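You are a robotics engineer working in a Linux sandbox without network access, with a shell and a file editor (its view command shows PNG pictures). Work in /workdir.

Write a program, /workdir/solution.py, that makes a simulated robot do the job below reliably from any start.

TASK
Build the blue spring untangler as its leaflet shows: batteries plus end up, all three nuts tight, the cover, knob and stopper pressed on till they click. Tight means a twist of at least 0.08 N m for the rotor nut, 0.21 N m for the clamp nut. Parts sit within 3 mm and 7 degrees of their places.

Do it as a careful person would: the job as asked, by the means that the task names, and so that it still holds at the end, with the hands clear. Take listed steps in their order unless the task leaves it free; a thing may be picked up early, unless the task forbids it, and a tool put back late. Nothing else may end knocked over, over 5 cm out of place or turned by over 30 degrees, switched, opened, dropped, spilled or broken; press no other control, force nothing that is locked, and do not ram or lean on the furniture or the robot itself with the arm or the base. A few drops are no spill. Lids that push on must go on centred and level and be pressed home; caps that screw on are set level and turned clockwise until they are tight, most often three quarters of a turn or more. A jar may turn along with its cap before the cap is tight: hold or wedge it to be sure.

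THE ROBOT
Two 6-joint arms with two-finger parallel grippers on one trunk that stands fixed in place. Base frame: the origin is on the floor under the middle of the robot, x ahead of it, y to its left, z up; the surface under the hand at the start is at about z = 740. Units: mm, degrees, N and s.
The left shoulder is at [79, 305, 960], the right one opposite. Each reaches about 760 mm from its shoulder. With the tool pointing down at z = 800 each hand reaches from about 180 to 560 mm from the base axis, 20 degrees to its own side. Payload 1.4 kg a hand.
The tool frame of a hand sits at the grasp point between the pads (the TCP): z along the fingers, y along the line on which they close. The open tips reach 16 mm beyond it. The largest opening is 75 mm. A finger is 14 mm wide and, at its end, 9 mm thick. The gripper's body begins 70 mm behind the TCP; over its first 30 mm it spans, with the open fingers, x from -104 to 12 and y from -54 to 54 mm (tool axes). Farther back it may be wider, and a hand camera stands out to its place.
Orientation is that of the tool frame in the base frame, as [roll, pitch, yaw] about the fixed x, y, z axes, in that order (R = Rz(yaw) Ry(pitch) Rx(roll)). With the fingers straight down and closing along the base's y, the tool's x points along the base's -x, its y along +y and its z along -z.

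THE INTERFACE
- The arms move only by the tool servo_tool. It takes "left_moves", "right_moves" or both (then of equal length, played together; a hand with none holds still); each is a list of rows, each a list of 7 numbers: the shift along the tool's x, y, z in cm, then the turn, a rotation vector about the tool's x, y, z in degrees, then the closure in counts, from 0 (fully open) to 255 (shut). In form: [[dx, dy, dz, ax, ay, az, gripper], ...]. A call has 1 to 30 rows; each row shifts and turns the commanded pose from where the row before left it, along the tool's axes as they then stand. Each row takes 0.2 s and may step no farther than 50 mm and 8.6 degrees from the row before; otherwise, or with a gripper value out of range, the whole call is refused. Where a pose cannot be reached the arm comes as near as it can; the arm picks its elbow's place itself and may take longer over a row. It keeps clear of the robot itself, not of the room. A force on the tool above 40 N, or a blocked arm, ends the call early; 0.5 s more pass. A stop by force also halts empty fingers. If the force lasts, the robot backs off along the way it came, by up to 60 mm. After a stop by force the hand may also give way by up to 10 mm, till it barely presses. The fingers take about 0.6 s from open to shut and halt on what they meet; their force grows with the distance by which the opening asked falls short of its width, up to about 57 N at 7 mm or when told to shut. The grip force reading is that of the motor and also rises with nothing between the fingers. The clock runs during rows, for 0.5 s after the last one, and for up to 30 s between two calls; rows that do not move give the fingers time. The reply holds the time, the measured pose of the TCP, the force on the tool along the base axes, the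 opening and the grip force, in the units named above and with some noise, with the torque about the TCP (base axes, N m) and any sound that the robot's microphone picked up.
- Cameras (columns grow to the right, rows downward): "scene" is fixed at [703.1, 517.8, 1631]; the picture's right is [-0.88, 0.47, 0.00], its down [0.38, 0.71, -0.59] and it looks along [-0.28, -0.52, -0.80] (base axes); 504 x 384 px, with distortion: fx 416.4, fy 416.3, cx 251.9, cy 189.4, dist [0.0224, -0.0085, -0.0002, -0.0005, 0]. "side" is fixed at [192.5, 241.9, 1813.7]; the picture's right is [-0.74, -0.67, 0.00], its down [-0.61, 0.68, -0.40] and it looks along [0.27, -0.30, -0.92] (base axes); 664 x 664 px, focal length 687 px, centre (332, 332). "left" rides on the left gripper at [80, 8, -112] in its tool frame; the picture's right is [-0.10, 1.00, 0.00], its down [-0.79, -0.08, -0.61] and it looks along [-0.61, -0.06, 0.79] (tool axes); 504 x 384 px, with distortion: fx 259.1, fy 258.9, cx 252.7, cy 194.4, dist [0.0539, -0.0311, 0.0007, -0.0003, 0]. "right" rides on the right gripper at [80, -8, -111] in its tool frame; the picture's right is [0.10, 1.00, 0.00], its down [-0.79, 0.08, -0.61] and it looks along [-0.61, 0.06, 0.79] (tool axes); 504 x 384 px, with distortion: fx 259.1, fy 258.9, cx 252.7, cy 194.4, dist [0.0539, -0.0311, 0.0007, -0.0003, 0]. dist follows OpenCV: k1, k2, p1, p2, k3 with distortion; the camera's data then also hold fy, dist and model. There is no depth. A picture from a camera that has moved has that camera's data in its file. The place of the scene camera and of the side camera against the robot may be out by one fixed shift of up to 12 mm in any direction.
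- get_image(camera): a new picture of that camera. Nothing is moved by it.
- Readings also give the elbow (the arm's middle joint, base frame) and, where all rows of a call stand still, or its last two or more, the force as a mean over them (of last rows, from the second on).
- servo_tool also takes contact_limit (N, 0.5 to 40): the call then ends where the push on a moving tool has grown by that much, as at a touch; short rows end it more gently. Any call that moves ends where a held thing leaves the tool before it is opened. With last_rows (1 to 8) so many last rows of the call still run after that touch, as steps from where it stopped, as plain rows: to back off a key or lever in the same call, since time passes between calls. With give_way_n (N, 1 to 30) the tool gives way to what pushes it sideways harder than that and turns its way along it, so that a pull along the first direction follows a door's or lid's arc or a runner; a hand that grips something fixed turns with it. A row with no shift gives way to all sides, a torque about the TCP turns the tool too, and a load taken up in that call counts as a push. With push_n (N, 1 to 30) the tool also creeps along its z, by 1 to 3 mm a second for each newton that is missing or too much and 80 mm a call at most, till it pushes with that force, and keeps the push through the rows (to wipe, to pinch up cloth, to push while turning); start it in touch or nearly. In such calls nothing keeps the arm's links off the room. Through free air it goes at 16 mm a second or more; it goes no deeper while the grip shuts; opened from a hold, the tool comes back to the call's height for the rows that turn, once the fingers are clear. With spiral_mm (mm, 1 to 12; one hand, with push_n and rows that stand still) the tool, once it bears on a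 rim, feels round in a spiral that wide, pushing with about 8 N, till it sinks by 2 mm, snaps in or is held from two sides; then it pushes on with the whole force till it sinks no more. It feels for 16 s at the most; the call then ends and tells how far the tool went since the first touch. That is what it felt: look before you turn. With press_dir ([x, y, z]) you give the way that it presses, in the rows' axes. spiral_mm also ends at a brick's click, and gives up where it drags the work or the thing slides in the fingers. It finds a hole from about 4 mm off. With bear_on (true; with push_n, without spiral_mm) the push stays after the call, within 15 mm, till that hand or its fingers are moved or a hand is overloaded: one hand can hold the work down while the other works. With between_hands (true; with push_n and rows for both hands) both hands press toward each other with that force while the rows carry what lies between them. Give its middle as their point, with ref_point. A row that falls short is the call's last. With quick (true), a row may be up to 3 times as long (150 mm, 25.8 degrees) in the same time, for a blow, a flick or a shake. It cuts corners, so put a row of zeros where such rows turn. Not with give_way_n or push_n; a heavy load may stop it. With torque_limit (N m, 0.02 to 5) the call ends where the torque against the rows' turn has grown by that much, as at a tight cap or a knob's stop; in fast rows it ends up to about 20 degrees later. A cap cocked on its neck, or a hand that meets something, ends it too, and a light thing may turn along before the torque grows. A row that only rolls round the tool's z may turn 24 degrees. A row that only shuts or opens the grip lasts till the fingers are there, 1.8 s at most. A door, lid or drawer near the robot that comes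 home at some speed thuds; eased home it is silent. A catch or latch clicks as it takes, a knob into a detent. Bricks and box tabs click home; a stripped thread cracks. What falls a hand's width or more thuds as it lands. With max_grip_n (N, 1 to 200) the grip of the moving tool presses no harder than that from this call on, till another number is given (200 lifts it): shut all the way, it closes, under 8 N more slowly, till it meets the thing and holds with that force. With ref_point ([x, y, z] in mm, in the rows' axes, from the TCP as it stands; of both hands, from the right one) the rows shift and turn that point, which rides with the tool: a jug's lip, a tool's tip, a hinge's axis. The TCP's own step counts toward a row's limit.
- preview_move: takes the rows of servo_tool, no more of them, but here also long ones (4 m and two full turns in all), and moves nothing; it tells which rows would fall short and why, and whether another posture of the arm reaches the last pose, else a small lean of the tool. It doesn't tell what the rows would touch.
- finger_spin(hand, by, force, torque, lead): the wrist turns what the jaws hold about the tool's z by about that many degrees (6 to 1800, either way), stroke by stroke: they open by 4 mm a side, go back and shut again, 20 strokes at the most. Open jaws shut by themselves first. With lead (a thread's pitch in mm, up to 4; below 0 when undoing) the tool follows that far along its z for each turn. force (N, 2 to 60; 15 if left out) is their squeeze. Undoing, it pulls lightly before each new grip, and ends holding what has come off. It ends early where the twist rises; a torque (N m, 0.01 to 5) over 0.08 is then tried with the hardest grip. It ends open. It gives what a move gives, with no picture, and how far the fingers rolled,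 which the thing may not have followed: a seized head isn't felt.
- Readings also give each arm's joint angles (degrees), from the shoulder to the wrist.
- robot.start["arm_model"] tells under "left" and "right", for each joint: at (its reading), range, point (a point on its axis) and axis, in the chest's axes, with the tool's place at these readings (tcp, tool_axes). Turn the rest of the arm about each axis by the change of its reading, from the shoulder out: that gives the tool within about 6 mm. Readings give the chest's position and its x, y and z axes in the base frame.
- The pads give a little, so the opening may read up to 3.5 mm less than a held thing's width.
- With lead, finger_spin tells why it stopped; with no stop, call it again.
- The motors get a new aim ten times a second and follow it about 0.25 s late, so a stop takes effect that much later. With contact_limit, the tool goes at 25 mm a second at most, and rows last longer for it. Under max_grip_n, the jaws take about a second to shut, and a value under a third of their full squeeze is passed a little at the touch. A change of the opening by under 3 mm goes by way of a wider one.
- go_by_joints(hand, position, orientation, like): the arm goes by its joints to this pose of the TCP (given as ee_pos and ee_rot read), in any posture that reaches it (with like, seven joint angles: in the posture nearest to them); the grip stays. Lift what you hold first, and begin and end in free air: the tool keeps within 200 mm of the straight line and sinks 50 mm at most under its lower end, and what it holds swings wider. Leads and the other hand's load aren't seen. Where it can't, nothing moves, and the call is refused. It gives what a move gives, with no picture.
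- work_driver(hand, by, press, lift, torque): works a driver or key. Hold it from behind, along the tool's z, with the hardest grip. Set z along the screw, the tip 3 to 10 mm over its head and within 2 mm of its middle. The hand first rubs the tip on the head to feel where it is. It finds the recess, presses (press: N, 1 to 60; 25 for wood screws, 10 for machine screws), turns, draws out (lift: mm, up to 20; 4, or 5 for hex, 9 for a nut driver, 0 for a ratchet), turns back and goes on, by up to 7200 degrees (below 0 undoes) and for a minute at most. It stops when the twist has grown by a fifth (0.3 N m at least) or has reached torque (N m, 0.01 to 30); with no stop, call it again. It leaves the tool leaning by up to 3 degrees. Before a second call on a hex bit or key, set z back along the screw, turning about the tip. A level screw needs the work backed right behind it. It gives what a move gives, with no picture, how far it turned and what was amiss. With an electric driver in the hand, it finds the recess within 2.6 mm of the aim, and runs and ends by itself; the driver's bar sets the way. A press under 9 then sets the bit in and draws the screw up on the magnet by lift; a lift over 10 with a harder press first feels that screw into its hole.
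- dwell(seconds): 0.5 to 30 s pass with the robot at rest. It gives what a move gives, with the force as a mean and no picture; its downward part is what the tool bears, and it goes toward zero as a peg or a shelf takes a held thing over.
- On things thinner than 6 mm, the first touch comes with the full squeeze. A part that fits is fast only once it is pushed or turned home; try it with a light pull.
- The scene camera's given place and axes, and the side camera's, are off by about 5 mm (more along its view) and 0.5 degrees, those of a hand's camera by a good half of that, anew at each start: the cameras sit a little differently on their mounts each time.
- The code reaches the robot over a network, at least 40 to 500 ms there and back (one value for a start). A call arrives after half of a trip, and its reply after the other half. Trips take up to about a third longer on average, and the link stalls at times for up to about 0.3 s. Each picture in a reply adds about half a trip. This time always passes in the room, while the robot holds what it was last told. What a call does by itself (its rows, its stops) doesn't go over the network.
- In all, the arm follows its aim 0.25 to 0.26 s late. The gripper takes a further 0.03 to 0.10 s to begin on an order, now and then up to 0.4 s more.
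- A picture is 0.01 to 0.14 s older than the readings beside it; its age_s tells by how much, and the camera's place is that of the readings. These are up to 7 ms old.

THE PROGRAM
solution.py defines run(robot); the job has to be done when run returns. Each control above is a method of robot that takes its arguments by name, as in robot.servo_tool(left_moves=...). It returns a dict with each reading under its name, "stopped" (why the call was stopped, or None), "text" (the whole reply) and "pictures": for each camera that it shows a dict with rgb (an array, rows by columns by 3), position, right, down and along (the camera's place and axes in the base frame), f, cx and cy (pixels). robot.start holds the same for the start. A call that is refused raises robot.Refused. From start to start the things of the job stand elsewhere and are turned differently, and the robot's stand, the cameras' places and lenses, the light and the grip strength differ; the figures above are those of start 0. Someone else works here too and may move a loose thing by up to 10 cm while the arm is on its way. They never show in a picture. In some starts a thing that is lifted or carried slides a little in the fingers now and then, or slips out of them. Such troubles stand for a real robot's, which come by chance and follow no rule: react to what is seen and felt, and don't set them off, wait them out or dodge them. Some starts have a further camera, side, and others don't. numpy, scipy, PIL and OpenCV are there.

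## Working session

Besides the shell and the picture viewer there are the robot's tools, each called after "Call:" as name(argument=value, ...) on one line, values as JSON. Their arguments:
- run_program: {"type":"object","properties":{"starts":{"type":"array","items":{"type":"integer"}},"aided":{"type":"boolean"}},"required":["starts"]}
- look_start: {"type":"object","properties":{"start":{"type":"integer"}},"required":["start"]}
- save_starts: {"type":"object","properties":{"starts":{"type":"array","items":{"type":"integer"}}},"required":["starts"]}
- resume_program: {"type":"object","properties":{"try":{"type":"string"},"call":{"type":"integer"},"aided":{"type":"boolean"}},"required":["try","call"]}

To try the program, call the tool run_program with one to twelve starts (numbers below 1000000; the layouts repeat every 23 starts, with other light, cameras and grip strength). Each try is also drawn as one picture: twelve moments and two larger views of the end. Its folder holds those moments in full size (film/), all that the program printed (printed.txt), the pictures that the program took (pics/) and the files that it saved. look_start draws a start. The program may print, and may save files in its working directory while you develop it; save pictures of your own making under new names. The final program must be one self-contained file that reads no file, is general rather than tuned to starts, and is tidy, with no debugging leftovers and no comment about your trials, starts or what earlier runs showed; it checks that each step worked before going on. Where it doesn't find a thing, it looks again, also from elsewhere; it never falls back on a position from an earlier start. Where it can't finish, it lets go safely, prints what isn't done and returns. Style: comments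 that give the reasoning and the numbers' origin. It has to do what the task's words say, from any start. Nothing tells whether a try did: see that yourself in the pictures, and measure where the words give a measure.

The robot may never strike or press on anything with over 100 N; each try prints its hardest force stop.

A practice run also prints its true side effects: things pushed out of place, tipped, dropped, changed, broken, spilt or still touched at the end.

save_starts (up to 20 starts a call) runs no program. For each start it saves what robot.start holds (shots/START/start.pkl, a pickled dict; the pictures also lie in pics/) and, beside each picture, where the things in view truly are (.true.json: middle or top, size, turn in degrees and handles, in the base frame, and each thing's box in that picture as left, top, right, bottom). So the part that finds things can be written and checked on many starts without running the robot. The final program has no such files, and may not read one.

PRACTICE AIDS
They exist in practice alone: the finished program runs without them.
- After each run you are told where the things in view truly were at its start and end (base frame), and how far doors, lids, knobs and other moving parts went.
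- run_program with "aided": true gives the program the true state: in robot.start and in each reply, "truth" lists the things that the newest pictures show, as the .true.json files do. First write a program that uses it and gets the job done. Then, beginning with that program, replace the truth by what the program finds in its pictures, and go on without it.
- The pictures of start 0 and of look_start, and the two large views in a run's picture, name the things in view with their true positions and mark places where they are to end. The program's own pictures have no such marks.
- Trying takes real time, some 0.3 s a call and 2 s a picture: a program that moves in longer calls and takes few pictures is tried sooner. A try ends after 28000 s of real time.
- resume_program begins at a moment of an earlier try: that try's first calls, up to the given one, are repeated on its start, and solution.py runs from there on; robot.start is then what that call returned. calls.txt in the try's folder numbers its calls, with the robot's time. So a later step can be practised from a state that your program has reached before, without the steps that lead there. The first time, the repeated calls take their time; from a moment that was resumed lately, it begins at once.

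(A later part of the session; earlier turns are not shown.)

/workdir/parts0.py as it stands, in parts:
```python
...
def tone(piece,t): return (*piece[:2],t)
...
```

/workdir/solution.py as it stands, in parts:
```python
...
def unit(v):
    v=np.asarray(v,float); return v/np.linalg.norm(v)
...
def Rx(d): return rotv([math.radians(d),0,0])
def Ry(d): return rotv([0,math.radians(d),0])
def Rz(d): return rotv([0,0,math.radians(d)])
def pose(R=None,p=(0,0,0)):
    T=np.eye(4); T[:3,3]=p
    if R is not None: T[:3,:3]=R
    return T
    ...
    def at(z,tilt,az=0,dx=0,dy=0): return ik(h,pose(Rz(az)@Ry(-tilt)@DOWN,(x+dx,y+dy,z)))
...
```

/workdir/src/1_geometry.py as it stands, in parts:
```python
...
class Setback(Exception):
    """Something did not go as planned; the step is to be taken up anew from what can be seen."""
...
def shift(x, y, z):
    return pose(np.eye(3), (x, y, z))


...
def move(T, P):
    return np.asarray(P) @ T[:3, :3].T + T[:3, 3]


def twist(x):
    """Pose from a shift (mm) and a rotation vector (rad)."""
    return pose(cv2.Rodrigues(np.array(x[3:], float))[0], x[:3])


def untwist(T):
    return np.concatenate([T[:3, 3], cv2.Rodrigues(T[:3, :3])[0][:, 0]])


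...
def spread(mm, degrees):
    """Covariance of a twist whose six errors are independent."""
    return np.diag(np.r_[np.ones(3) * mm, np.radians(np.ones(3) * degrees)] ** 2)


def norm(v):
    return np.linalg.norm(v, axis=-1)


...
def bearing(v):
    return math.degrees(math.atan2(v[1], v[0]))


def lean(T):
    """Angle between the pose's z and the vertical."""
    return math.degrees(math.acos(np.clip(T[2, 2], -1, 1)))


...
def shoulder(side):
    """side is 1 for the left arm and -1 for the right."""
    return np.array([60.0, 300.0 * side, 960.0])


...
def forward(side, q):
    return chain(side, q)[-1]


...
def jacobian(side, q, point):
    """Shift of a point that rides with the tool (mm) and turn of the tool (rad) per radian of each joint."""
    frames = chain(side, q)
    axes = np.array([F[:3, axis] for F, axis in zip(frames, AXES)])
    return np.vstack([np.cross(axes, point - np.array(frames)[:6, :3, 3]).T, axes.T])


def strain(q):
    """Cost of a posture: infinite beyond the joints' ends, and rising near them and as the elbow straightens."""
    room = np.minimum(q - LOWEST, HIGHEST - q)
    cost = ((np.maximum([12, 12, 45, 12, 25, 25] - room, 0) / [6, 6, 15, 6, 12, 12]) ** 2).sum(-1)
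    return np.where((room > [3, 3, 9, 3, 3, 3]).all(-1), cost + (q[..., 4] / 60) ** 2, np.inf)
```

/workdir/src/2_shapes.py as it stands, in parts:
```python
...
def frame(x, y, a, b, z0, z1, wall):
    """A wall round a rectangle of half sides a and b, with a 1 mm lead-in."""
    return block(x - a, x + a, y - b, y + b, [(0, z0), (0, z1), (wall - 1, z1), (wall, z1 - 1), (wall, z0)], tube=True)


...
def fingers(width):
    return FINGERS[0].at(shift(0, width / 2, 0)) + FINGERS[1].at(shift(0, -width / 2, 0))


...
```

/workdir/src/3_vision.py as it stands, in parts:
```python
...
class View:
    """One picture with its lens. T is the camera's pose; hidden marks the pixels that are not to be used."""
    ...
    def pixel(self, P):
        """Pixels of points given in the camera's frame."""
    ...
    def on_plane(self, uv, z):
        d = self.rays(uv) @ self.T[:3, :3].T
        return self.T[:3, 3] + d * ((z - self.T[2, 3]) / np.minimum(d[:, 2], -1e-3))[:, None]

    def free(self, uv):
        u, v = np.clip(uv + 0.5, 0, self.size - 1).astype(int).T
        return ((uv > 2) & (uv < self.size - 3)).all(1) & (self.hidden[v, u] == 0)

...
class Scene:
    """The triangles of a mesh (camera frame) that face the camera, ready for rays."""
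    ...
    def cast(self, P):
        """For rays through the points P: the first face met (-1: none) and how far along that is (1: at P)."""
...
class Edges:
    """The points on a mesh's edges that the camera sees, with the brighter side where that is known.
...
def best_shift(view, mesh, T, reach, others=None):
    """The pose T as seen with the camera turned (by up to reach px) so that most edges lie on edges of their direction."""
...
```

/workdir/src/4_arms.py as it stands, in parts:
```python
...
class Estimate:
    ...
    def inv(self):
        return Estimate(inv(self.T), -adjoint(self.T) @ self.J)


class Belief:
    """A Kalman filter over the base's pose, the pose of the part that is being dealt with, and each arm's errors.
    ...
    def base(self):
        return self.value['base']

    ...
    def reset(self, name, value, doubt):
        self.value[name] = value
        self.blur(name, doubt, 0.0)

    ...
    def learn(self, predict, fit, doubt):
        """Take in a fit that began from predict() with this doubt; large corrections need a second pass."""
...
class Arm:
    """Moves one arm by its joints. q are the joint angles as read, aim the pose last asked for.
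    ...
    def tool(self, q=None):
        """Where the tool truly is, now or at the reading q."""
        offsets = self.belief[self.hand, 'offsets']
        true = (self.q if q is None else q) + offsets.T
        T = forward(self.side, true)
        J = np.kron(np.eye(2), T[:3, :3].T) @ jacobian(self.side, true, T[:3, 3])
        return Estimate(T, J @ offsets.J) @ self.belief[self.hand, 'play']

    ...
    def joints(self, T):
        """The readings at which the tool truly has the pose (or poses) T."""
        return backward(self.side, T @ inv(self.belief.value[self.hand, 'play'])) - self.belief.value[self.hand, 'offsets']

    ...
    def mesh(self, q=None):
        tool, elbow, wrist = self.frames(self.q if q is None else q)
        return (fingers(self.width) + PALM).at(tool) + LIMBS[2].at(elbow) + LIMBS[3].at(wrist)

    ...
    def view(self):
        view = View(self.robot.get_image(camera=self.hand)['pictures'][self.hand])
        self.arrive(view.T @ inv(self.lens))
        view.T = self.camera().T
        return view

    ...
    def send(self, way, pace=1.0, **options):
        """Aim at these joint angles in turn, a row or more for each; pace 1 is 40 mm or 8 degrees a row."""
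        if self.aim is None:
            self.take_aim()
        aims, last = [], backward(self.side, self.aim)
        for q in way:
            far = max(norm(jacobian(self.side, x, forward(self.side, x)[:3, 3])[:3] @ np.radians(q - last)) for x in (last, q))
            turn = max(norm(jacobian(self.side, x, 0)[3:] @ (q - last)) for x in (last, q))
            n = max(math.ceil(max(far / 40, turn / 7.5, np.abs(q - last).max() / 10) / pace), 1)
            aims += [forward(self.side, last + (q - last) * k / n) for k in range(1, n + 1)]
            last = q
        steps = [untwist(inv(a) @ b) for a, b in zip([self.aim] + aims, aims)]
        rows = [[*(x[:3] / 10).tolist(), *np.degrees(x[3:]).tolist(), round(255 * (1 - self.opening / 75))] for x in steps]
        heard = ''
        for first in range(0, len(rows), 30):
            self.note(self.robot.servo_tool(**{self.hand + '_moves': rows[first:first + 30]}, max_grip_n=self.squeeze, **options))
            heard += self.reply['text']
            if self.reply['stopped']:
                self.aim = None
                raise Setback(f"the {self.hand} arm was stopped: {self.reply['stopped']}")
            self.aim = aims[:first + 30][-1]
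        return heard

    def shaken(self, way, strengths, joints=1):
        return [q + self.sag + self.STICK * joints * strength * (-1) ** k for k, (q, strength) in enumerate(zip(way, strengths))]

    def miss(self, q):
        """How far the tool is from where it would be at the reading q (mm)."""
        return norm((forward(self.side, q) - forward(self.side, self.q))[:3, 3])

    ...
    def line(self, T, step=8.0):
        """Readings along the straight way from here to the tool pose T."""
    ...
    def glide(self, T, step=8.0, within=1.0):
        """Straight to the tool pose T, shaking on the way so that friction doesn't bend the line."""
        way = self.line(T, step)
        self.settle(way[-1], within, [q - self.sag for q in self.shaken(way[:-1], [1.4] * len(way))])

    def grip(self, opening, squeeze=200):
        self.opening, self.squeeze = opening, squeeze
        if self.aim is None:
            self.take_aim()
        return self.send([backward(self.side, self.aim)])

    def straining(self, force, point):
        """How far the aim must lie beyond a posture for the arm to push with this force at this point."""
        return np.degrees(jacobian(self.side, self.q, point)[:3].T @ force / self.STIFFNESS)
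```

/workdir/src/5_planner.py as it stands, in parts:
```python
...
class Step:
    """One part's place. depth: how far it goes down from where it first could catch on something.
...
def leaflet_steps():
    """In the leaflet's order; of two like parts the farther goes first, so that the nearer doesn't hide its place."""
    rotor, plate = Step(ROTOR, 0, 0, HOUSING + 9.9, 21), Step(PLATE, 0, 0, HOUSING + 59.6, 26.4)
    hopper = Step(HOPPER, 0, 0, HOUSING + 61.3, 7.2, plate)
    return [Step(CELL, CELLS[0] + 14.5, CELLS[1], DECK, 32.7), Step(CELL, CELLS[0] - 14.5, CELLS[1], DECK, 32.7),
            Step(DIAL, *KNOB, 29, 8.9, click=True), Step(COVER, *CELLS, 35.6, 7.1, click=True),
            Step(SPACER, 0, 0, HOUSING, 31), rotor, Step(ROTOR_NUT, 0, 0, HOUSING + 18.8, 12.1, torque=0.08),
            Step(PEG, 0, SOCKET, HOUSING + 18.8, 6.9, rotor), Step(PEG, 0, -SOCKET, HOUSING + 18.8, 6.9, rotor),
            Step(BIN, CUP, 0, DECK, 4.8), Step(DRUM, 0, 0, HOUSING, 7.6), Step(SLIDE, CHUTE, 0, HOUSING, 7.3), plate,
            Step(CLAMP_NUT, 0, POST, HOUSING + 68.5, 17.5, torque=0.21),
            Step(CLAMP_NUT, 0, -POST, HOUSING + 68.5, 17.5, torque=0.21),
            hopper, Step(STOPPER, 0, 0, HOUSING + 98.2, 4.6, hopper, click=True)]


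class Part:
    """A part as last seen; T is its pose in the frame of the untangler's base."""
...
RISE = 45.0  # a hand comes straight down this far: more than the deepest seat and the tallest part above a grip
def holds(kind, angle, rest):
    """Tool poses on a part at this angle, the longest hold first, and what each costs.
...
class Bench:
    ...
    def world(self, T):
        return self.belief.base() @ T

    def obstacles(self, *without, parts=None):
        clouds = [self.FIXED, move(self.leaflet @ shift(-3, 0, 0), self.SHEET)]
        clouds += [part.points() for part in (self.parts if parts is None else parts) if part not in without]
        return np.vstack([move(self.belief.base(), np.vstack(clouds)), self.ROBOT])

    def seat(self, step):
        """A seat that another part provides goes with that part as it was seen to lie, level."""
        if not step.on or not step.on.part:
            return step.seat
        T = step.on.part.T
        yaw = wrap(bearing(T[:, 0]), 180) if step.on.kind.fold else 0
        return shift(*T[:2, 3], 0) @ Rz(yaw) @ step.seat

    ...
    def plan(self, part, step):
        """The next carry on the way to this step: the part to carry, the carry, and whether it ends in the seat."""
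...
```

```bash
cd /workdir; python3 - <<'E'
s=open('src/4_arms.py').read()
s=s.replace("rows = [[*(x[:3] / 10).tolist(), *np.degrees(x[3:]).tolist(), round(255 * (1 - self.opening / 75))] for x in steps]",
"rows = [np.r_[x[:3] / 10, np.degrees(x[3:])].round(5).tolist() + [round(255 * (1 - self.opening / 75))] for x in steps]")
s=s.replace("""        view.T = self.camera().T
""","""        view.arm, view.q, view.T = self, self.q, self.camera().T
""")
s+='''
    def nudging(self, point):
        """Degrees of the joints per mm and radian of a small move at this point; the yaw, with its backlash, stays."""
        weight = np.array([1, 1, 1, 25, 25, 60])[:, None]
        J = jacobian(self.side, self.q, point)[:, 1:] * weight
        return np.degrees(np.vstack([np.zeros(6), np.linalg.solve(J.T @ J + 4 * np.eye(5), J.T * weight.T)]))
'''
open('src/4_arms.py','w').write(s)
E
cat > src/6_workshop.py <<'E'


# ---------------------------------------------------------------- looking and getting about

def union(meshes):
    return sum(meshes[1:], meshes[0])


class Workshop(Bench):
    """The bench with the two arms: pictures that correct the belief, and ways through the air.

    focus is the part that the belief follows; holder is the arm that has it, if any.
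    """

    LEVEL = pose([[0, 0, 1], [1, 0, 0], [0, 1, 0]], 0)  # a hand's camera hangs upside down

    def __init__(self, robot):
        belief = Belief()
        super().__init__(belief, [Arm(robot, belief, hand) for hand in ('left', 'right')])
        self.robot, self.focus, self.holder, self.offset = robot, None, None, np.eye(4)

    def other(self, arm):
        return self.arms[arm is self.arms[0]]

    def attend(self, part, mm, degrees):
        """Follow a part that rests somewhere, known this well along and about the base's axes."""
        middle = shift(*part.middle())
        self.focus, self.holder, self.offset = part, None, inv(middle) @ part.T
        turns = part.kind.fold or lean(part.T) % 170 > 10
        self.belief.reset('part', middle, spread(mm, degrees * np.array([1, 1, 1 if turns else 0.01])))

    def anchor(self, q=None):
        return (self.holder.tool(q) if self.holder else self.belief['base']) @ self.belief['part'] @ self.offset

    def placed(self):
        """The pose of the part in focus in the base's frame, brought up to date."""
        self.focus.T = inv(self.belief.base()) @ self.anchor().T
        return self.focus.T

    def built(self):
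        return union([BASE] + [part.kind.mesh.at(part.T) for part in self.parts if part.fitted and part is not self.focus])

    def loose(self, *without):
        if self.focus:
            self.placed()
        return [part.kind.mesh.at(self.world(part.T)) for part in self.parts
                if part not in without and (not part.fitted or part is self.focus)]

    def observe(self, view, mesh, anchor, others, least=0.55):
        """Fit a mesh, whose pose anchor() estimates, among the other meshes; learn from the fit if it is good."""
        def predict():
            return view.arm.camera(view.q).inv() @ anchor()

        expected, scene = predict().T, Scene(union(others).at(inv(view.arm.camera(view.q).T)))
        doubt = self.belief.doubt(predict()) + spread(0.25, 0.15)
        corners = mesh.V[::1 + len(mesh.V) // 12]
        moved = [view.pixel(move(expected @ twist(x), corners)) for x in np.vstack([np.zeros(6), np.linalg.cholesky(doubt).T])]
        pixels = np.median(norm(norm(np.array(moved[1:]) - moved[0]).T))
        starts = [expected]
        if pixels > 4:
            reach = int(min(3 * pixels, 80))
            starts += [best_shift(view, mesh, Rz(roll) @ expected, reach, scene) for roll in ((-4, 0, 4) if pixels > 12 else (0,))]
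        sigmas = (4, 3, 2, 1.5, 1, 0.7) if pixels > 4 else (3, 2, 1.2, 0.7) if pixels > 1.8 else (2, 1.4, 1, 0.7)
        step = 3.0 if len(mesh.V) > 600 else 2.0
        fit = max((Fit(view, mesh, expected, doubt, scene, start, sigmas, step) for start in starts), key=lambda fit: fit.proof)
        fit.good = fit.share >= least and fit.count >= 20
        if fit.good:
            self.belief.learn(predict, fit, doubt)
            view.T = view.arm.camera(view.q).T
        return fit

    def see_base(self, view):
        return self.observe(view, self.built(), lambda: self.belief['base'], self.loose() + [arm.mesh() for arm in self.arms])

    def see_focus(self, view):
        others = self.loose(self.focus) + [self.built().at(self.belief.base())] + [arm.mesh() for arm in self.arms]
        fit = self.observe(view, self.focus.kind.mesh, self.anchor, others)
        self.placed()
        return fit

    def see_fingers(self, view):
        arm = view.arm
        return self.observe(view, fingers(arm.width), arm.tool, [PALM.at(arm.tool().T)])

    def look(self, arm):
        """A picture of the part in focus; whether that was where it should be."""
        view = arm.view()
        self.see_base(view)
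        return self.see_focus(view).good

    def cargo(self, arm, q):
        """Points of the arm at the reading q, with what it holds."""
        if arm is not self.holder:
            return arm.points(q)
        return np.vstack([arm.points(q), move(self.anchor(q).T, self.focus.kind.points[::4])])

    def clearance(self, arm, *postures):
        """A function of the arm's reading: its distance from the room, and from the other arm in those postures.

        The other arm counts 15 mm larger, since the robot keeps a distance of its own.
        """
        room = cKDTree(self.obstacles(self.focus if self.holder else None))
        mates = [cKDTree(self.cargo(self.other(arm), q)) for q in postures]

        def gap(q):
            P = self.cargo(arm, q)
            return min([P[:, 2].min() - TABLE, room.query(P, distance_upper_bound=70)[0].min()]
                       + [mate.query(P, distance_upper_bound=85)[0].min() - 15 for mate in mates])

        return gap

    def route(self, arm, goal, margin, *postures):
        """Postures through which to go, as low as keeps the margin, and by how much they fall short of it."""
        def raised(q, level):
            while forward(arm.side, q)[2, 3] < level and q[1] > -40:
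                q = np.minimum(q + [0, -2, 0, 2, 0, 0], np.maximum(HIGHEST - 5, q))
            return q

        gap, ends, best = self.clearance(arm, *postures), np.array([arm.q, goal]), (np.inf, [])
        at_ends = [min(gap(q), margin) - 3 for q in ends]
        tucked = [np.array([q[0], -5, 105, 55, q[4] / 2, q[5]]) for q in ends]
        for middle in ([], tucked):
            for level in (0, 830, 880, 930, 980, 1040):
                via = [raised(arm.q, level), *middle, raised(goal, level)]
                corners, lack = [arm.q] + via + [goal], 0
                for a, b in zip(corners, corners[1:]):
                    for q in np.linspace(a, b, 2 + int((np.abs(b - a) / [2, 2, 3, 5, 5, 10]).max()))[1:]:
                        if lack < best[0]:
                            wanted = min(margin, *(at_ends + 2 * np.abs(q - ends).max(1) / 3))
                            lack = max(lack, wanted - gap(q))
                if lack < best[0]:
                    best = lack, [q for before, q in zip(corners, via) if np.abs(q - before).max() > 0.1]
                if best[0] <= 0:
                    return best
        return best

    def travel(self, arm, goal, then=None, margin=20, within=None):
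        """Go to the reading goal; the other arm makes room if it is in the way there or at the reading then."""
        if not np.isfinite(goal).all():
            raise Setback('out of reach')
        mate = self.other(arm)
        near = cKDTree(mate.points())
        crowded = min(near.query(self.cargo(arm, q))[0].min() for q in (goal, goal if then is None else then)) < 35
        lack, via = (np.inf, []) if crowded else self.route(arm, goal, margin, mate.q)
        if lack > 0 and mate is not self.holder and np.abs(mate.q - self.parking(mate)).max() > 5:
            self.park(mate)
            lack, via = self.route(arm, goal, margin, mate.q)
        if lack > margin / 2:
            raise Setback('no free way')
        pace = 0.75 if arm is self.holder else 1.0
        if within:
            arm.settle(goal, within, via, pace)
        else:
            arm.send(via + [goal, goal], pace)

    @staticmethod
    def parking(arm):
        return np.array([45 * arm.side, -10, 100, 60, 0, 0])

    def park(self, arm):
        goal = self.parking(arm)
        arm.send(self.route(arm, goal, 25, self.other(arm).q)[1] + [goal])

    def vantage(self, arm, points, elevations, distances, unlike=(), postures=(), margin=25):
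        """The cost and the reading of the best place from which to see the points (world).

        It should look along none of the directions unlike, and keep clear of the other arm in those postures.
        The points are put 22 degrees off the camera's axis, in the middle of what the fingers leave free.
        """
        target = points.mean(0)
        azimuth, elevation, distance, roll = (x.ravel() for x in np.meshgrid(
            bearing(target - shoulder(arm.side)) + np.arange(-120, 121, 15), elevations, distances, (-45, -20, 0, 20, 45)))
        sight = Rz(azimuth) @ Ry(elevation)
        cameras = sight @ self.LEVEL @ Rz(roll) @ Rx(-22)
        cameras[:, :3, 3] = target - distance[:, None] * sight[:, :3, 0]
        q = arm.joints(cameras @ inv(arm.lens))
        cost = strain(q) + (distance / 120) ** 2 + np.abs(elevation - elevations[0]) / 15
        cost += np.nan_to_num(np.abs(q - arm.q)).sum(1) / 200
        for direction in unlike:
            cost += 5 * (sight[:, :3, 0] @ unit(direction)) ** 4
        gap, best = self.clearance(arm, *postures), (np.inf, None)
        things = union([self.built().at(self.belief.base())] + self.loose(self.focus) + [self.other(arm).mesh(x) for x in postures[:1]])
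        for k in np.argsort(cost)[:250]:
            if cost[k] >= best[0]:
                break
            room = gap(q[k])
            if room >= margin:
                P = move(inv(cameras[k]), points)
                hidden = np.mean((1 - Scene(things.at(inv(cameras[k]))).cast(P)[1]) * P[:, 2] > 3)
                total = cost[k] + 8 * hidden + max(1 - (room - margin) / 15, 0)
                best = (total, q[k]) if total < best[0] else best
        return best

    def find_base(self):
        """From a fixed camera: the largest patch of the base's blue, then the shape's edges."""
        pictures = self.robot.start['pictures']
        for camera in ('scene', 'scene', 'side'):
            if camera not in self.robot.start['pictures']:
                break
            view = View((pictures or self.robot.get_image(camera=camera)['pictures'])[camera])
            hue, saturation, _ = cv2.split(cv2.cvtColor(view.rgb, cv2.COLOR_RGB2HSV))
            blue = cv2.morphologyEx(((hue > 95) & (hue < 112) & (saturation > 70)).astype(np.uint8), cv2.MORPH_OPEN, np.ones((5, 5)))
            _, _, stats, centres = cv2.connectedComponentsWithStats(blue)
            fits = []
            for k in 1 + np.argsort(-stats[1:, 4])[:2]:
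                for yaw in (0, -10, 10):
                    middle = view.on_plane(centres[k], TABLE + 30)[0]
                    T = inv(view.T) @ shift(*middle[:2], TABLE) @ Rz(yaw) @ shift(33, -28, 0)
                    fits.append(Fit(view, BASE, T, spread((30, 30, 5), (0.5, 0.5, 8)), None,
                                    best_shift(view, BASE, T, 10), (2, 1.2, 1, 0.7), 2.0))
            fit = max(fits, key=lambda fit: fit.proof, default=None)
            if fit and fit.share > 0.55:
                T = view.T @ fit.T
                self.belief.reset('base', shift(*T[:2, 3], TABLE) @ Rz(bearing(T[:, 0])), spread((15, 15, 0), (0, 0, 2)))
                return
            pictures = None
            for arm in self.arms:
                arm.send([np.array([arm.q[0], -10, 100, 60, 0, 0]), self.parking(arm)])
        raise Setback('the base is not to be seen')

    def calibrate(self, arm):
        """Pictures of the base from several sides, and of the fingers at several openings, tell the arm's errors.

        Until the first of them the hand may be 40 mm off, so it keeps well away.
        """
        points, sights, good = move(self.belief.base(), BASE.points(40)), [], 0
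        for opening, elevations in zip((75, 20, 48, 75, 30, 75, 60), ((55,), (35,), (60,), (40,)) * 2):
            margin = 30 if good else 65
            arm.opening = opening
            q = self.vantage(arm, points, elevations + (45,), (270, 330, 400), sights, margin=margin)[1]
            self.travel(arm, q, margin=margin)
            view = arm.view()
            self.see_fingers(view)
            good += self.see_base(view).good
            sights.append(points.mean(0) - view.T[:3, 3])
            if good == 4:
                return
        raise Setback(f'the {arm.hand} camera does not make out the base')
E
cat > src/8_job.py <<'E'


# ---------------------------------------------------------------- the job

class Job(Workshop):
    FINE = np.array([0, 1, 1, 1, 1, 1])

    def inspect(self, part):
        """Measure a loose part from two sides."""
        self.attend(part, (3, 3, 1), np.array([0.7, 0.7, 6]))
        points, sights = move(self.world(part.T), part.kind.points[::12]), []
        for elevations in ((55, 40), (35, 50)):
            ways = [(*self.vantage(arm, points, elevations, (160, 210, 270, 340), sights), arm) for arm in self.arms]
            _, q, arm = min(ways, key=lambda way: way[0])
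            arm.opening = 75
            self.travel(arm, q)
            if not self.look(arm):
                raise Setback(f'the {part.kind.name} is not where it was')
            sights.append(points.mean(0) - arm.camera().T[:3, 3])

    def take(self, part, carry):
        arm = carry.arm
        part.T = inv(self.belief.base()) @ carry.start
        self.attend(part, (2, 2, 0.6), np.array([0.5, 0.5, 2]))
        part.tried.append(carry.start @ carry.reach)

        def goal():
            return self.anchor().T @ carry.reach

        arm.opening, arm.sag = carry.opening, np.zeros(6)
        self.travel(arm, arm.joints(up(RISE) @ goal()), arm.joints(goal()), within=3)
        for height in (18, 0, 0):
            if not self.look(arm):
                raise Setback(f'the {part.kind.name} is not where it was')
            if norm((up(height) @ goal() - arm.tool().T)[:3, 3]) > 1.2:
                arm.glide(up(height) @ goal(), within=2 if height else 1.2)
        arm.grip(0, 30)
        if not -4.5 < arm.width - carry.width < 2:
            raise Setback(f'the fingers closed to {arm.width} mm on the {part.kind.name}')
        # the pads centre and square the part; along them it stays as it was
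        off = untwist(inv(arm.tool().T) @ goal()) * [1, 0, 1, 0, 1, 0]
        self.holder, self.offset = arm, inv(carry.G)
        self.belief.reset('part', twist(off), spread((1.5, 0.4, 1.5), (1, 2, 1)))
        arm.glide(up(RISE) @ arm.tool().T, within=3)
        self.look(arm)

    def bringing(self, T):
        """The tool pose that puts the held part at T in the base's frame."""
        return self.world(T) @ inv(self.anchor().T) @ self.holder.tool().T

    def watch(self, T, height):
        """Send the other arm to where it sees the held part go down from this height to T."""
        arm, watcher = self.holder, self.other(self.holder)
        low = self.focus.kind.points[self.focus.kind.points[:, 2] < 20][::5]
        points = move(self.world(up(height) @ T), low)
        postures = [arm.joints(up(z) @ self.bringing(T)) for z in (height, 0, RISE)]
        ray = points.mean(0) - arm.camera(postures[0]).T[:3, 3]
        q = self.vantage(watcher, points, (25, 15, 38), (200, 240, 290, 350), [ray * [1, 1, 0]], postures)[1]
        if q is not None:
            watcher.opening = 75
            self.travel(watcher, q)

    def align(self, T, within):
        """Bring the held part to T by what both cameras show."""
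        arm = self.holder
        for _ in range(5):
            seen = [self.look(eye) for eye in (self.other(arm), arm)]
            here = self.anchor().T
            error = np.r_[self.world(T)[:3, 3] - here[:3, 3], untwist(self.world(T) @ inv(here))[3:]]
            tilt, rim = math.degrees(norm(error[3:5])), abs(error[5]) * self.focus.kind.radius * bool(self.focus.kind.fold)
            if not any(seen):
                raise Setback(f'the {self.focus.kind.name} is not to be made out in the hand')
            if max(norm(error[:2]), abs(error[2]) / 3, tilt / 2.5, rim) < within:
                return
            if norm(error[:2]) < 3 and tilt < 2:
                arm.settle(arm.q + arm.nudging(here[:3, 3]) @ error, 0.4, joints=self.FINE)
            else:
                arm.glide(self.bringing(T))

    def height(self, seat):
        return self.placed()[2, 3] - seat[2, 3]

    def lower(self, by):
        arm = self.holder
        way = arm.line(up(-by) @ arm.tool().T, 2.5)
        way = np.vstack([way, [way[-1]] * 4])
        way[:, 0] = arm.q[0]
        return arm.send(arm.shaken(way, [1.5] * (len(way) - 2) + [1.1, 0], self.FINE), 0.9)

    def wiggle(self, force, radius):
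        """Bear down on the part while its foot goes round in a spiral, out and in again."""
        arm, foot = self.holder, self.anchor().T[:3, 3]
        a, r = np.arange(28) * 0.9, radius * np.sin(np.linspace(0, math.pi, 28))
        way = arm.q + arm.straining([0, 0, -force], foot) + np.c_[r * np.cos(a), r * np.sin(a)] @ arm.nudging(foot)[:, :2].T
        return arm.send(arm.shaken(way, [1.5] * 27 + [0], self.FINE))

    def insert(self, step, seat):
        """Down into the seat; for a part that clicks or screws, only as far as it goes by itself."""
        arm = self.holder
        under = self.obstacles(self.focus)
        under = under[norm(under[:, :2] - self.world(seat)[:2, 3]) < step.kind.radius - 2]
        clear = under[:, 2].max() - self.world(seat)[2, 3] + 5
        hover = step.depth + 4
        top = max(RISE, clear + 5)
        self.travel(arm, arm.joints(up(top) @ self.bringing(seat)), arm.joints(self.bringing(seat)), within=3)
        self.watch(seat, hover)
        if clear > hover + 3:
            self.align(up(top) @ seat, 1.5)
        else:
            self.look(arm)
        for attempt in range(4):
            arm.glide(self.bringing(up(hover) @ seat), 5)
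            self.align(up(hover) @ seat, 0.5)
            self.lower(self.height(seat) - step.depth + 6)
            for radius in (2, 3.5):
                if self.height(seat) > step.depth - 2.5:
                    self.wiggle(1.5, radius)
            if self.height(seat) < step.depth - 2.5:
                self.lower(self.height(seat) + 4)
                if self.height(seat) > 1.5 and not (step.click or step.torque):
                    self.wiggle(4, 2)
                if self.height(seat) < 1.5 or step.click or step.torque:
                    return
        raise Setback(f'the {step.kind.name} does not go in')

    def press(self, seat):
        arm, rest = self.holder, self.holder.q
        for force in (5, 10, 15, 20, 25):
            push = arm.straining([0, 0, -force], self.anchor().T[:3, 3])
            heard = arm.send([rest + push] * 3, 0.3)
            if 'click' in heard:
                break
        arm.send([rest], 0.3)

    def let_go(self, opening):
        arm = self.holder
        arm.sag = np.zeros(6)
        arm.send([arm.q])
        self.placed()
        self.attend(self.focus, (1.2, 1.2, 2), np.array([2, 2, 3]))
        arm.grip(opening)
        arm.glide(up(RISE) @ arm.tool().T, 5, 3)

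    def fit(self, step):
        for _ in range(6):
            part = min((part for part in self.parts if part.kind is step.kind and not part.fitted), key=lambda part: lean(part.T))
            self.inspect(part)
            part, carry, final = self.plan(part, step)
            if carry is None:
                raise Setback(f'no grip on the {part.kind.name}')
            end = inv(self.belief.base()) @ carry.end
            self.take(part, carry)
            arm = carry.arm
            if final:
                self.insert(step, end)
                if step.click:
                    self.press(end)
                if step.torque:
                    self.screw(step, end, carry)
                self.let_go(carry.release)
                self.look(arm)
                self.look(self.other(arm))
                part.T = shift(*part.T[:2, 3], end[2, 3]) @ Rz(bearing(part.T[:, 0]))
                part.fitted, step.part = True, part
                return
            self.travel(arm, arm.joints(up(RISE) @ self.bringing(end)), arm.joints(self.bringing(end)), within=3)
            self.look(arm)
            arm.glide(up(4) @ self.bringing(end))
            self.lower(7)
            self.let_go(carry.release)
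E
cat > dev/hooks.py <<'E'


# ================================================================ development only
import pickle, time, os, traceback, sys
np.set_printoptions(precision=1, suppress=True, linewidth=200)
LOG = open('log.txt', 'a', buffering=1)
STATE = dict(calls=0, pics=0, job=None, t=0, depth=0, truth={})
def log(*a): print(f"{STATE['calls']:4d} {STATE['t']:5.0f}s" + ' ' * STATE['depth'], *a, file=LOG)
def six(x): return np.r_[x[:3], np.degrees(x[3:])]
def where(T): return f"{T[:3, 3]} lean {lean(T):.1f} yaw {bearing(T[:, 0]):.1f}"
class Spy:
    def __init__(s, robot): s.r, s.start, s.Refused = robot, robot.start, robot.Refused
    def __getattr__(s, name):
        def call(**k):
            try: r = getattr(s.r, name)(**k)
            except s.r.Refused as e:
                log('REFUSED', name, e); raise
            STATE['calls'] += 1; STATE['t'] = r.get('time_s', STATE['t']); STATE['pics'] += name == 'get_image'
            if name == 'get_image': STATE['seen'] = r.get('truth')
            keys = set(k for k in r)
            extra = [l for l in r['text'].split('\n') if l.split(':')[0] not in keys and l.strip() and name != 'get_image']
            if extra or r.get('stopped'): log('  text:', r.get('stopped'), extra)
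            for k2 in r:
                if k2 not in s.start and 'mean' not in k2 and k2 != 'truth': log('  key:', k2, r[k2])
            return r
        return call
def overlay(view, mesh, T, others, name, k=3):
    uv = view.pixel(move(T, mesh.V)); lo = np.clip(uv.min(0) - 25, 0, view.size - 30).astype(int); hi = np.clip(uv.max(0) + 25, lo + 30, view.size).astype(int)
    k = int(np.clip(520 // (hi - lo).max(), 1, 5))
    im = cv2.resize((255 * (view.rgb[lo[1]:hi[1], lo[0]:hi[0]] / 255.) ** .7).astype('uint8'), None, fx=k, fy=k, interpolation=cv2.INTER_CUBIC)[..., ::-1].copy()
    e = Edges(view, mesh, T, others, 2.5)
    for (u, v), o in zip(view.pixel(move(T, e.P)) - lo, e.sign == 0): cv2.circle(im, (int(((u + .5) * k - .5) * 16), int(((v + .5) * k - .5) * 16)), 11, (0, 255, 0) if o else (0, 0, 255), -1, cv2.LINE_AA, 4)
    os.makedirs('fits', exist_ok=True); cv2.imwrite(f'fits/{name}.jpg', im[::-1, ::-1], [cv2.IMWRITE_JPEG_QUALITY, 92])
_observe = Workshop.observe
def observe(self, view, mesh, anchor, others, *a, **k):
    before = (view.arm.camera(view.q).inv() @ anchor()); sd = six(np.sqrt(np.diag(self.belief.doubt(before)))); scene = Scene(union(others).at(inv(view.arm.camera(view.q).T)))
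    fit = _observe(self, view, mesh, anchor, others, *a, **k)
    name = 'base' if len(mesh.V) > 600 else 'fingers' if mesh.tone[0] < 0 else 'part'
    if fit.count:
        log(f"  {view.arm.hand[0]} {name} {'ok ' if fit.good else 'BAD'} sh {fit.share:.2f} pr {fit.proof:.2f} n {fit.count} d {norm(fit.T[:3, 3]):.0f} dx {six(untwist(inv(before.T) @ fit.T))} sd {sd}" + (f" -> {where(self.placed())}" if name == 'part' else ''))
        if name == 'part' or not fit.good or STATE['pics'] < 10: overlay(view, mesh, fit.T, scene, f"{STATE['calls']:04d}_{name}")
    if name != 'fingers':
        with open('views.pkl', 'ab') as f: pickle.dump((STATE['calls'], STATE['pics'], view.arm.hand, name, fit.good, inv(self.belief.base()) @ view.T, self.focus and (self.focus.kind.name, self.focus.T, bool(self.holder)), view.arm.width, view.q), f)
    return fit
Workshop.observe = observe
def traced(cls, name, after=None):
    f = getattr(cls, name)
    def g(self, *a, **k):
        d = [x.kind.name if hasattr(x, 'kind') else x.hand if isinstance(x, Arm) else round(float(x), 1) if np.isscalar(x) and not isinstance(x, str) else '' for x in a]
        if not after: log(name, *d)
        STATE['depth'] += 1
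        try: r = f(self, *a, **k)
        finally: STATE['depth'] -= 1
        if after: log(name, *d, after(self, r, *a))
        return r
    setattr(cls, name, g)
def carry_text(c):
    if c is None: return 'NONE'
    T = c.start @ c.G; U = c.end @ c.G; f = lambda T: f"{bearing(-T[:3, 0]):.0f}/{math.degrees(math.asin(-T[2, 0])):.0f}"
    return f"{c.arm.hand} cost {c.cost:.0f} {f(T)}>{f(U)} open {c.opening:.0f}/{c.release:.0f} tcp {c.G[:3, 3]}"
for n in ('inspect', 'take', 'insert', 'align', 'press', 'let_go', 'watch', 'calibrate', 'screw', 'survey', 'recover', 'set_down', 'check', 'search'):
    if hasattr(Job, n): traced(Job, n)
traced(Job, 'plan', lambda s, r, *a: f"{r[0].kind.name} {carry_text(r[1])} final {r[2]} cpu {time.process_time():.0f}")
for n in ('lower', 'wiggle'): traced(Job, n, lambda s, r, *a: f"{where(s.placed())} w {s.holder.width} F {s.holder.reply[s.holder.hand + '_wrist_force']}")
traced(Job, 'travel', lambda s, r, arm, q, *a: f"{q} miss {arm.miss(q):.1f}")
traced(Job, 'park', lambda *a: '')
traced(Arm, 'grip', lambda s, r, *a: f"w {s.width} force {s.reply[s.hand + '_grasp_force']}")
_settle = Arm.settle
def settle(self, q, *a, **k):
    c = STATE['calls']; _settle(self, q, *a, **k); log(f"  settle calls {STATE['calls'] - c} miss {self.miss(q):.1f} sag {np.round(self.sag * 10)}")
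Arm.settle = settle
KN = {'battery cell': CELL, 'beater peg': PEG, 'spacer ring': SPACER, 'beater rotor': ROTOR, 'untangler drum': DRUM, 'outlet chute': SLIDE, 'spring cup': BIN, 'drum plate': PLATE, 'feed hopper': HOPPER, 'battery cover': COVER, 'speed knob': DIAL, 'rotor nut': ROTOR_NUT, 'clamp nut': CLAMP_NUT}
KINDS_BY_NAME = {k.name: k for k in (*KN.values(), STOPPER)}
def true_pose(t):
    k = KN[t['name']]; R = Rz(t['yaw'] + (0 if k is CLAMP_NUT else 90))
    if t['tilt'] > 10: return shift(*t['centre'][:2], 740) @ R @ k.rests[1]
    return shift(*t['centre'][:2], t['foot_top_z'][0]) @ R
def true_base(B): return shift(535.4 if B[0, 3] < 560 else 585.4, round((B[1, 3] - 54.5) / 50) * 50 + 54.5, 740)
class Saver(pickle.Pickler):
    def persistent_id(s, o):
        if isinstance(o, Spy): return 'robot'
        if isinstance(o, Kind): return o.name
        if isinstance(o, type) and o.__name__ in globals() and globals()[o.__name__] is o and o.__module__ == Job.__module__: return 'class ' + o.__name__
def save(job, tag):
    with open(f"state_{STATE['calls']:04d}_{tag}.pkl", 'wb') as f: Saver(f).dump((job, STATE['calls']))
def load(path, robot):
    class Loader(pickle.Unpickler):
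        def persistent_load(s, p): return robot if p == 'robot' else globals()[p[6:]] if p.startswith('class ') else KINDS_BY_NAME[p]
    job, STATE['calls'] = Loader(open(path, 'rb')).load(); return job
E
cat > dev/run1.py <<'E'
def screw(self, step, seat, carry): raise Setback('stop at nut')
Job.screw = screw
def run(robot):
    robot = Spy(robot); job = Job(robot)
    try:
        job.find_base(); log('base', where(job.belief.base()))
        for arm in job.arms: job.calibrate(arm)
        B = job.belief.base(); log('base', where(B), [(n, job.belief.value[n] if 'offsets' in n else six(untwist(job.belief.value[n]))) for n in job.belief.NAMES[2:]])
        TB = true_base(B)
        job.parts = [Part(KN[t['name']], inv(TB) @ true_pose(t)) for t in robot.start['truth'] if t['name'] in KN]
        log('survey')
        for y in (-330, -120, 110, 330):
            arm = job.arms[B[1, 3] + y < 0]
            for x in (-170, -10, 130):
                if x > 100 and abs(y) < 200: continue
                pts = move(B, np.array([[x + a, y + b, 10] for a in (-60, 0, 60) for b in (-90, 0, 90)]))
                arm.opening = 75
                job.travel(arm, job.vantage(arm, pts, (65, 50, 35), (290, 360), margin=60)[1], margin=40)
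                v = arm.view(); job.see_base(v)
                with open('survey.pkl', 'ab') as f: pickle.dump((STATE['pics'], arm.hand, inv(job.belief.base()) @ v.T, arm.tool().T, v.T, job.belief.base()), f)
        for step in job.steps[:7]:
            save(job, step.kind.name.replace(' ', '_')); log('STEP', step.kind.name); job.fit(step)
    except Exception as e:
        log(traceback.format_exc()[-600:]); print(repr(e))
    try: save(job, 'end')
    except Exception as e: log('save', e)
    print('cpu', time.process_time(), STATE['calls'], STATE['pics'])
E
cat > build.sh <<'E'
#!/bin/sh
# ./build.sh [dev files...]
cd /workdir; cat src/*.py "$@" > solution.py; python3 -c "import ast;ast.parse(open('solution.py').read())"
E
chmod +x build.sh
python3 - <<'E'
s=open('/workdir/src/5_planner.py').read()
s=s.replace("Step(ROTOR, 0, 0, HOUSING + 9.9, 21)","Step(ROTOR, 0, 0, HOUSING + 9.9, 8.9)").replace("Step(SPACER, 0, 0, HOUSING, 31)","Step(SPACER, 0, 0, HOUSING, 18.8)").replace("Step(DRUM, 0, 0, HOUSING, 7.6)","Step(DRUM, 0, 0, HOUSING, 18.8)")
open('/workdir/src/5_planner.py','w').write(s)
E
./build.sh dev/hooks.py dev/run1.py; wc -l solution.py; ls runs/008_start2/pics | head -5
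```

```text
1731 solution.py
000_left.json
000_left.png
000_right.json
000_right.png
000_scene.json
```

Call:
run_program(starts=[18], aided=true)

```text
start 18: the program ran to its end; ended at 56 s after 19 calls; force stops 0; side effects: none; picture: runs/009_start18/film.png
truly, at the start (base frame, mm): battery cell middle [428.0, 136.0, 765.0], turned -47.0 degrees; beater peg middle [572.0, -396.0, 756.0], turned -56.0 degrees; battery cell middle [546.0, 144.0, 765.0], turned -35.0 degrees; beater peg middle [298.0, -267.0, 756.0], turned 21.0 degrees; spacer ring middle [483.0, 69.0, 745.0], turned -33.0 degrees; beater rotor middle [370.0, 23.0, 748.0], turned -177.0 degrees; untangler drum middle [583.0, -481.0, 770.0], turned -34.0 degrees; outlet chute middle [460.0, -447.0, 754.0], turned -45.0 degrees; spring cup middle [313.0, 132.0, 759.0], turned -59.0 degrees; drum plate middle [587.0, -276.0, 744.0], turned -16.0 degrees; feed hopper middle [505.0, -274.0, 761.0], turned 10.0 degrees; battery cover middle [574.0, 37.0, 754.0], turned -102.0 degrees; speed knob middle [368.0, -200.0, 749.0], turned -155.0 degrees; rotor nut middle [378.0, -123.0, 749.0], turned 79.0 degrees; clamp nut middle [616.0, -176.0, 748.0], turned -115.0 degrees; clamp nut middle [312.0, -48.0, 748.0], turned -52.0 degrees
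truly, at the end (base frame, mm): battery cell middle [428.0, 136.0, 765.0], turned -47.0 degrees; beater peg middle [572.0, -396.0, 756.0], turned -56.0 degrees; battery cell middle [546.0, 144.0, 765.0], turned -35.0 degrees; beater peg middle [298.0, -267.0, 756.0], turned 21.0 degrees; spacer ring middle [483.0, 69.0, 745.0], turned -33.0 degrees; beater rotor middle [370.0, 23.0, 748.0], turned -177.0 degrees; untangler drum middle [583.0, -481.0, 770.0], turned -34.0 degrees; outlet chute middle [460.0, -447.0, 754.0], turned -45.0 degrees; spring cup middle [313.0, 132.0, 759.0], turned -59.0 degrees; drum plate middle [587.0, -276.0, 744.0], turned -16.0 degrees; feed hopper middle [505.0, -274.0, 761.0], turned 10.0 degrees; battery cover middle [574.0, 37.0, 754.0], turned -102.0 degrees; speed knob middle [368.0, -200.0, 749.0], turned -155.0 degrees; rotor nut middle [378.0, -123.0, 749.0], turned 79.0 degrees; clamp nut middle [616.0, -176.0, 748.0], turned -115.0 degrees; clamp nut middle [312.0, -48.0, 748.0], turned -52.0 degrees
TypeError('list indices must be integers or slices, not numpy.bool')
cpu 14.576216676 19 8
```

```bash
cd /workdir; cat runs/009_start18/log.txt | cut -c1-230; ls runs/009_start18 runs/009_start18/fits
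cat > sh.py <<'E'
import sys,cv2,glob,numpy as np
fs=[f for a in sys.argv[2:] for f in sorted(glob.glob(a))];n=int(sys.argv[1]);ims=[cv2.imread(f) for f in fs]
S=min(1560//n,max(max(i.shape[:2]) for i in ims))
ims=[cv2.resize(i,None,fx=S/max(i.shape[:2]),fy=S/max(i.shape[:2]),interpolation=cv2.INTER_AREA) if max(i.shape[:2])>S else i for i in ims]
for f,i in zip(fs,ims): cv2.putText(i,f.split('/')[-1][:-4],(2,12),0,.45,(255,255,0))
h=max(i.shape[0] for i in ims);w=max(i.shape[1] for i in ims)
ims=[cv2.copyMakeBorder(i,0,h-i.shape[0],0,w-i.shape[1],0) for i in ims];ims+=[ims[0]*0]*(-len(ims)%n)
cv2.imwrite('/workdir/v/a.png',np.vstack([np.hstack(ims[i:i+n]) for i in range(0,len(ims),n)]))
E
python3 sh.py 4 'runs/009_start18/fits/*base*'
```

```text
   0     0s base [ 532.2 -156.3  740. ] lean 0.0 yaw -0.4
   0     0s calibrate left
   2     5s     key: left joints allow a turn about the tool's z of [170.0, -60.0]
   2     5s  travel left  [-44.8  47.8  55.5  47.7  10.5  52.3] miss 6.6
   3     5s    key: taken 
   3     5s    l fingers ok  sh 0.93 pr 0.89 n 255 d 138 dx [ 0.7 -3.6 -0.1  0.4  0.6  0. ] sd [3.1 3.1 3.  0.3 0.3 0.3]
   3     5s    l base ok  sh 0.71 pr 0.61 n 766 d 321 dx [ 3.1 13.8 -1.4 -0.5  0.9  0.9] sd [24.6 24.9 16.   2.8  2.6  3.4]
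   4    10s     key: left joints allow a turn about the tool's z of [90.0, -150.0]
   4    10s  travel left  [-33.2  46.2  62.6  39.5 -24.4 -26.1] miss 7.3
   5    10s    key: taken 
   5    10s    l fingers ok  sh 0.87 pr 0.81 n 271 d 138 dx [ 0.1  0.  -0.   0.  -0.1  0.2] sd [0.3 0.3 0.4 0.2 0.2 0.3]
   5    10s    l base ok  sh 0.75 pr 0.65 n 740 d 308 dx [-0.7 -3.4  1.5 -0.5 -0.1 -0.2] sd [3.4 2.2 2.5 0.6 0.8 0.5]
   6    15s     key: left joints allow a turn about the tool's z of [210.0, -20.0]
   6    15s  travel left  [-46.1  36.4  80.9  31.3  15.3  90.4] miss 9.1
   7    15s    key: taken 
   7    15s    l fingers ok  sh 0.84 pr 0.78 n 235 d 138 dx [ 0.2 -0.1 -0.1  0.1  0.1 -0.1] sd [0.2 0.2 0.4 0.1 0.2 0.2]
   7    15s    l base ok  sh 0.77 pr 0.65 n 731 d 306 dx [-1.3 -1.4  0.3 -0.1 -0.3 -0.4] sd [2.2 1.8 1.5 0.4 0.4 0.4]
   8    22s     key: left joints allow a turn about the tool's z of [30.0, -200.0]
   8    22s  travel left  [-36.9  34.9  85.6  25.1 -21.8 -78.4] miss 8.3
   9    22s    key: taken 
   9    22s    l fingers ok  sh 0.91 pr 0.85 n 260 d 138 dx [-0.   0.1 -0.1 -0.1  0.2 -0. ] sd [0.2 0.2 0.3 0.1 0.1 0.2]
   9    22s    l base ok  sh 0.74 pr 0.67 n 717 d 306 dx [-0.2 -2.9 -0.  -0.3  0.3  0.4] sd [2.2 2.4 1.4 0.4 0.4 0.4]
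   9    22s calibrate right
  10    30s      key: left joints allow a turn about the tool's z of [120.0, -120.0]
  10    30s   park left 
  12    35s     key: right joints allow a turn about the tool's z of [70.0, -170.0]
  12    35s  travel right  [ 35.1  40.2  66.3  61.9 -28.5 -43.8] miss 5.2
  13    35s    key: taken 
  13    35s    r fingers ok  sh 0.92 pr 0.88 n 266 d 136 dx [ 1.4 -1.6  0.1 -0.1  0.1  0.1] sd [3.1 3.1 3.  0.3 0.3 0.4]
  13    35s    r base ok  sh 0.81 pr 0.71 n 700 d 322 dx [ 4.6 -3.9  5.1 -1.6 -1.3 -0.6] sd [19.1 20.2 11.5  2.8  2.9  2.6]
  14    41s     key: right joints allow a turn about the tool's z of [120.0, -120.0]
  14    41s  travel right  [-2.9 32.9 91.3 37.7 39.3  1.5] miss 7.2
  15    41s    key: taken 
  15    41s    r fingers ok  sh 0.87 pr 0.83 n 229 d 136 dx [ 0.1 -0.1  0.1 -0.1 -0.3 -0.1] sd [0.3 0.3 0.3 0.2 0.2 0.3]
  15    41s    r base ok  sh 0.67 pr 0.57 n 686 d 291 dx [ 0.9  1.2 -3.   0.   0.2  0. ] sd [2.5 3.1 2.2 0.4 1.  0.4]
  16    47s     key: right joints allow a turn about the tool's z of [210.0, -20.0]
  16    47s  travel right  [19.2 38.3 65.4 68.2 11.3 88.3] miss 6.0
  17    47s    key: taken 
  17    47s    r fingers ok  sh 0.93 pr 0.80 n 232 d 137 dx [-0.1  0.1  0.3  0.  -0.  -0. ] sd [0.2 0.2 0.3 0.1 0.1 0.2]
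  17    47s    r base ok  sh 0.89 pr 0.75 n 674 d 298 dx [-1.7  1.2  0.6  0.2  0.2 -0.1] sd [1.9 1.9 1.4 0.4 0.4 0.4]
  18    55s     key: right joints allow a turn about the tool's z of [30.0, -200.0]
  18    55s  travel right  [ 37.1  36.2  74.3  60.3 -35.4 -79.3] miss 5.8
  19    55s    key: taken 
  19    55s    r fingers ok  sh 0.93 pr 0.91 n 260 d 137 dx [-0.1  0.1  0.   0.   0.1 -0. ] sd [0.2 0.2 0.3 0.1 0.1 0.2]
  19    55s    r base ok  sh 0.73 pr 0.65 n 848 d 315 dx [ 0.  -0.6  0.5 -0.   0.  -0.1] sd [1.7 1.7 1.3 0.3 0.4 0.3]
  19    55s base [ 538.3 -143.   740. ] lean 0.0 yaw 0.1 [(('left', 'offsets'), array([-0.2, -0.1,  0.2, -0.4,  0.9, -0.5])), (('left', 'mount'), array([ 2.8, -0.8,  0.4, -0.4,  0.3,  0.2])), (('left', 'play'), array([ 0., -0., -0
  19    55s survey
  19    55s Traceback (most recent call last):
  File "solution.py", line 1717, in run
    arm = job.arms[B[1, 3] + y < 0]
          ~~~~~~~~^^^^^^^^^^^^^^^^^
TypeError: list indices must be integers or slices, not numpy.bool

runs/009_start18:
calls.txt
film
film.png
fits
log.txt
pics
printed.txt
solution.py
state_0019_end.pkl
views.pkl

runs/009_start18/fits:
0003_base.jpg
0003_fingers.jpg
0005_base.jpg
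0005_fingers.jpg
0007_base.jpg
0007_fingers.jpg
0009_base.jpg
0009_fingers.jpg
0013_base.jpg
0013_fingers.jpg
0015_base.jpg
0015_fingers.jpg
0017_base.jpg
0017_fingers.jpg
0019_base.jpg
0019_fingers.jpg
```

View /workdir/v/a.png

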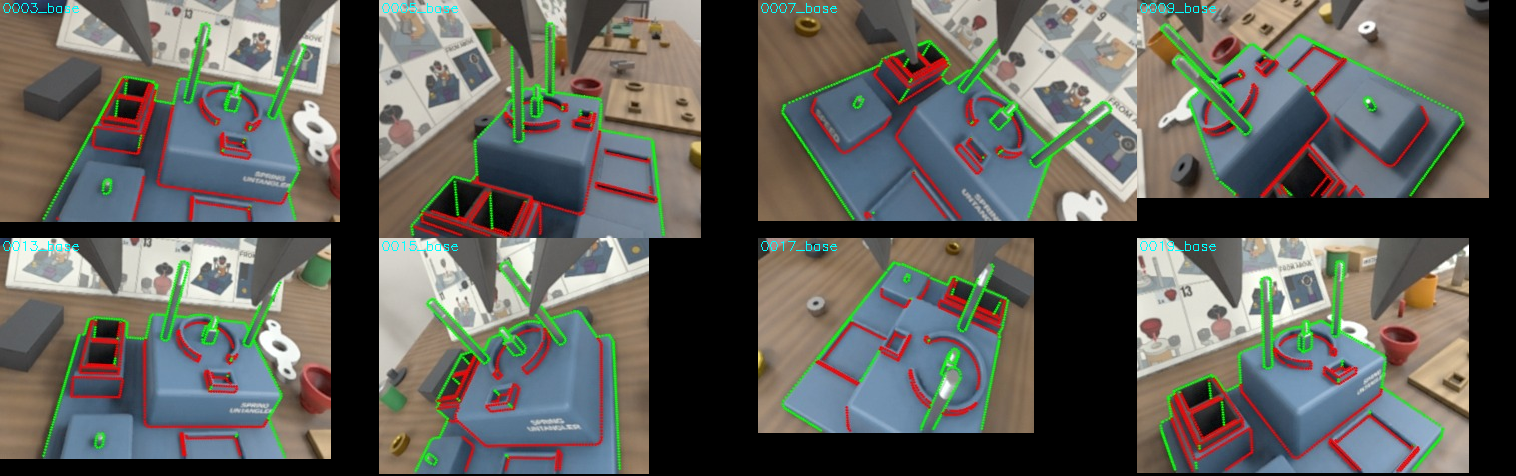

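```bash
cd /workdir; sed -i 's/job.arms\[B\[1, 3\] + y < 0\]/job.arms[int(B[1, 3] + y < 0)]/' dev/run1.py; sed -i "s/and k2 != 'truth': log/and k2 not in ('truth', 'taken') and 'allow' not in k2: log/" dev/hooks.py; ./build.sh dev/hooks.py dev/run1.py
```

```text
(no output)
```

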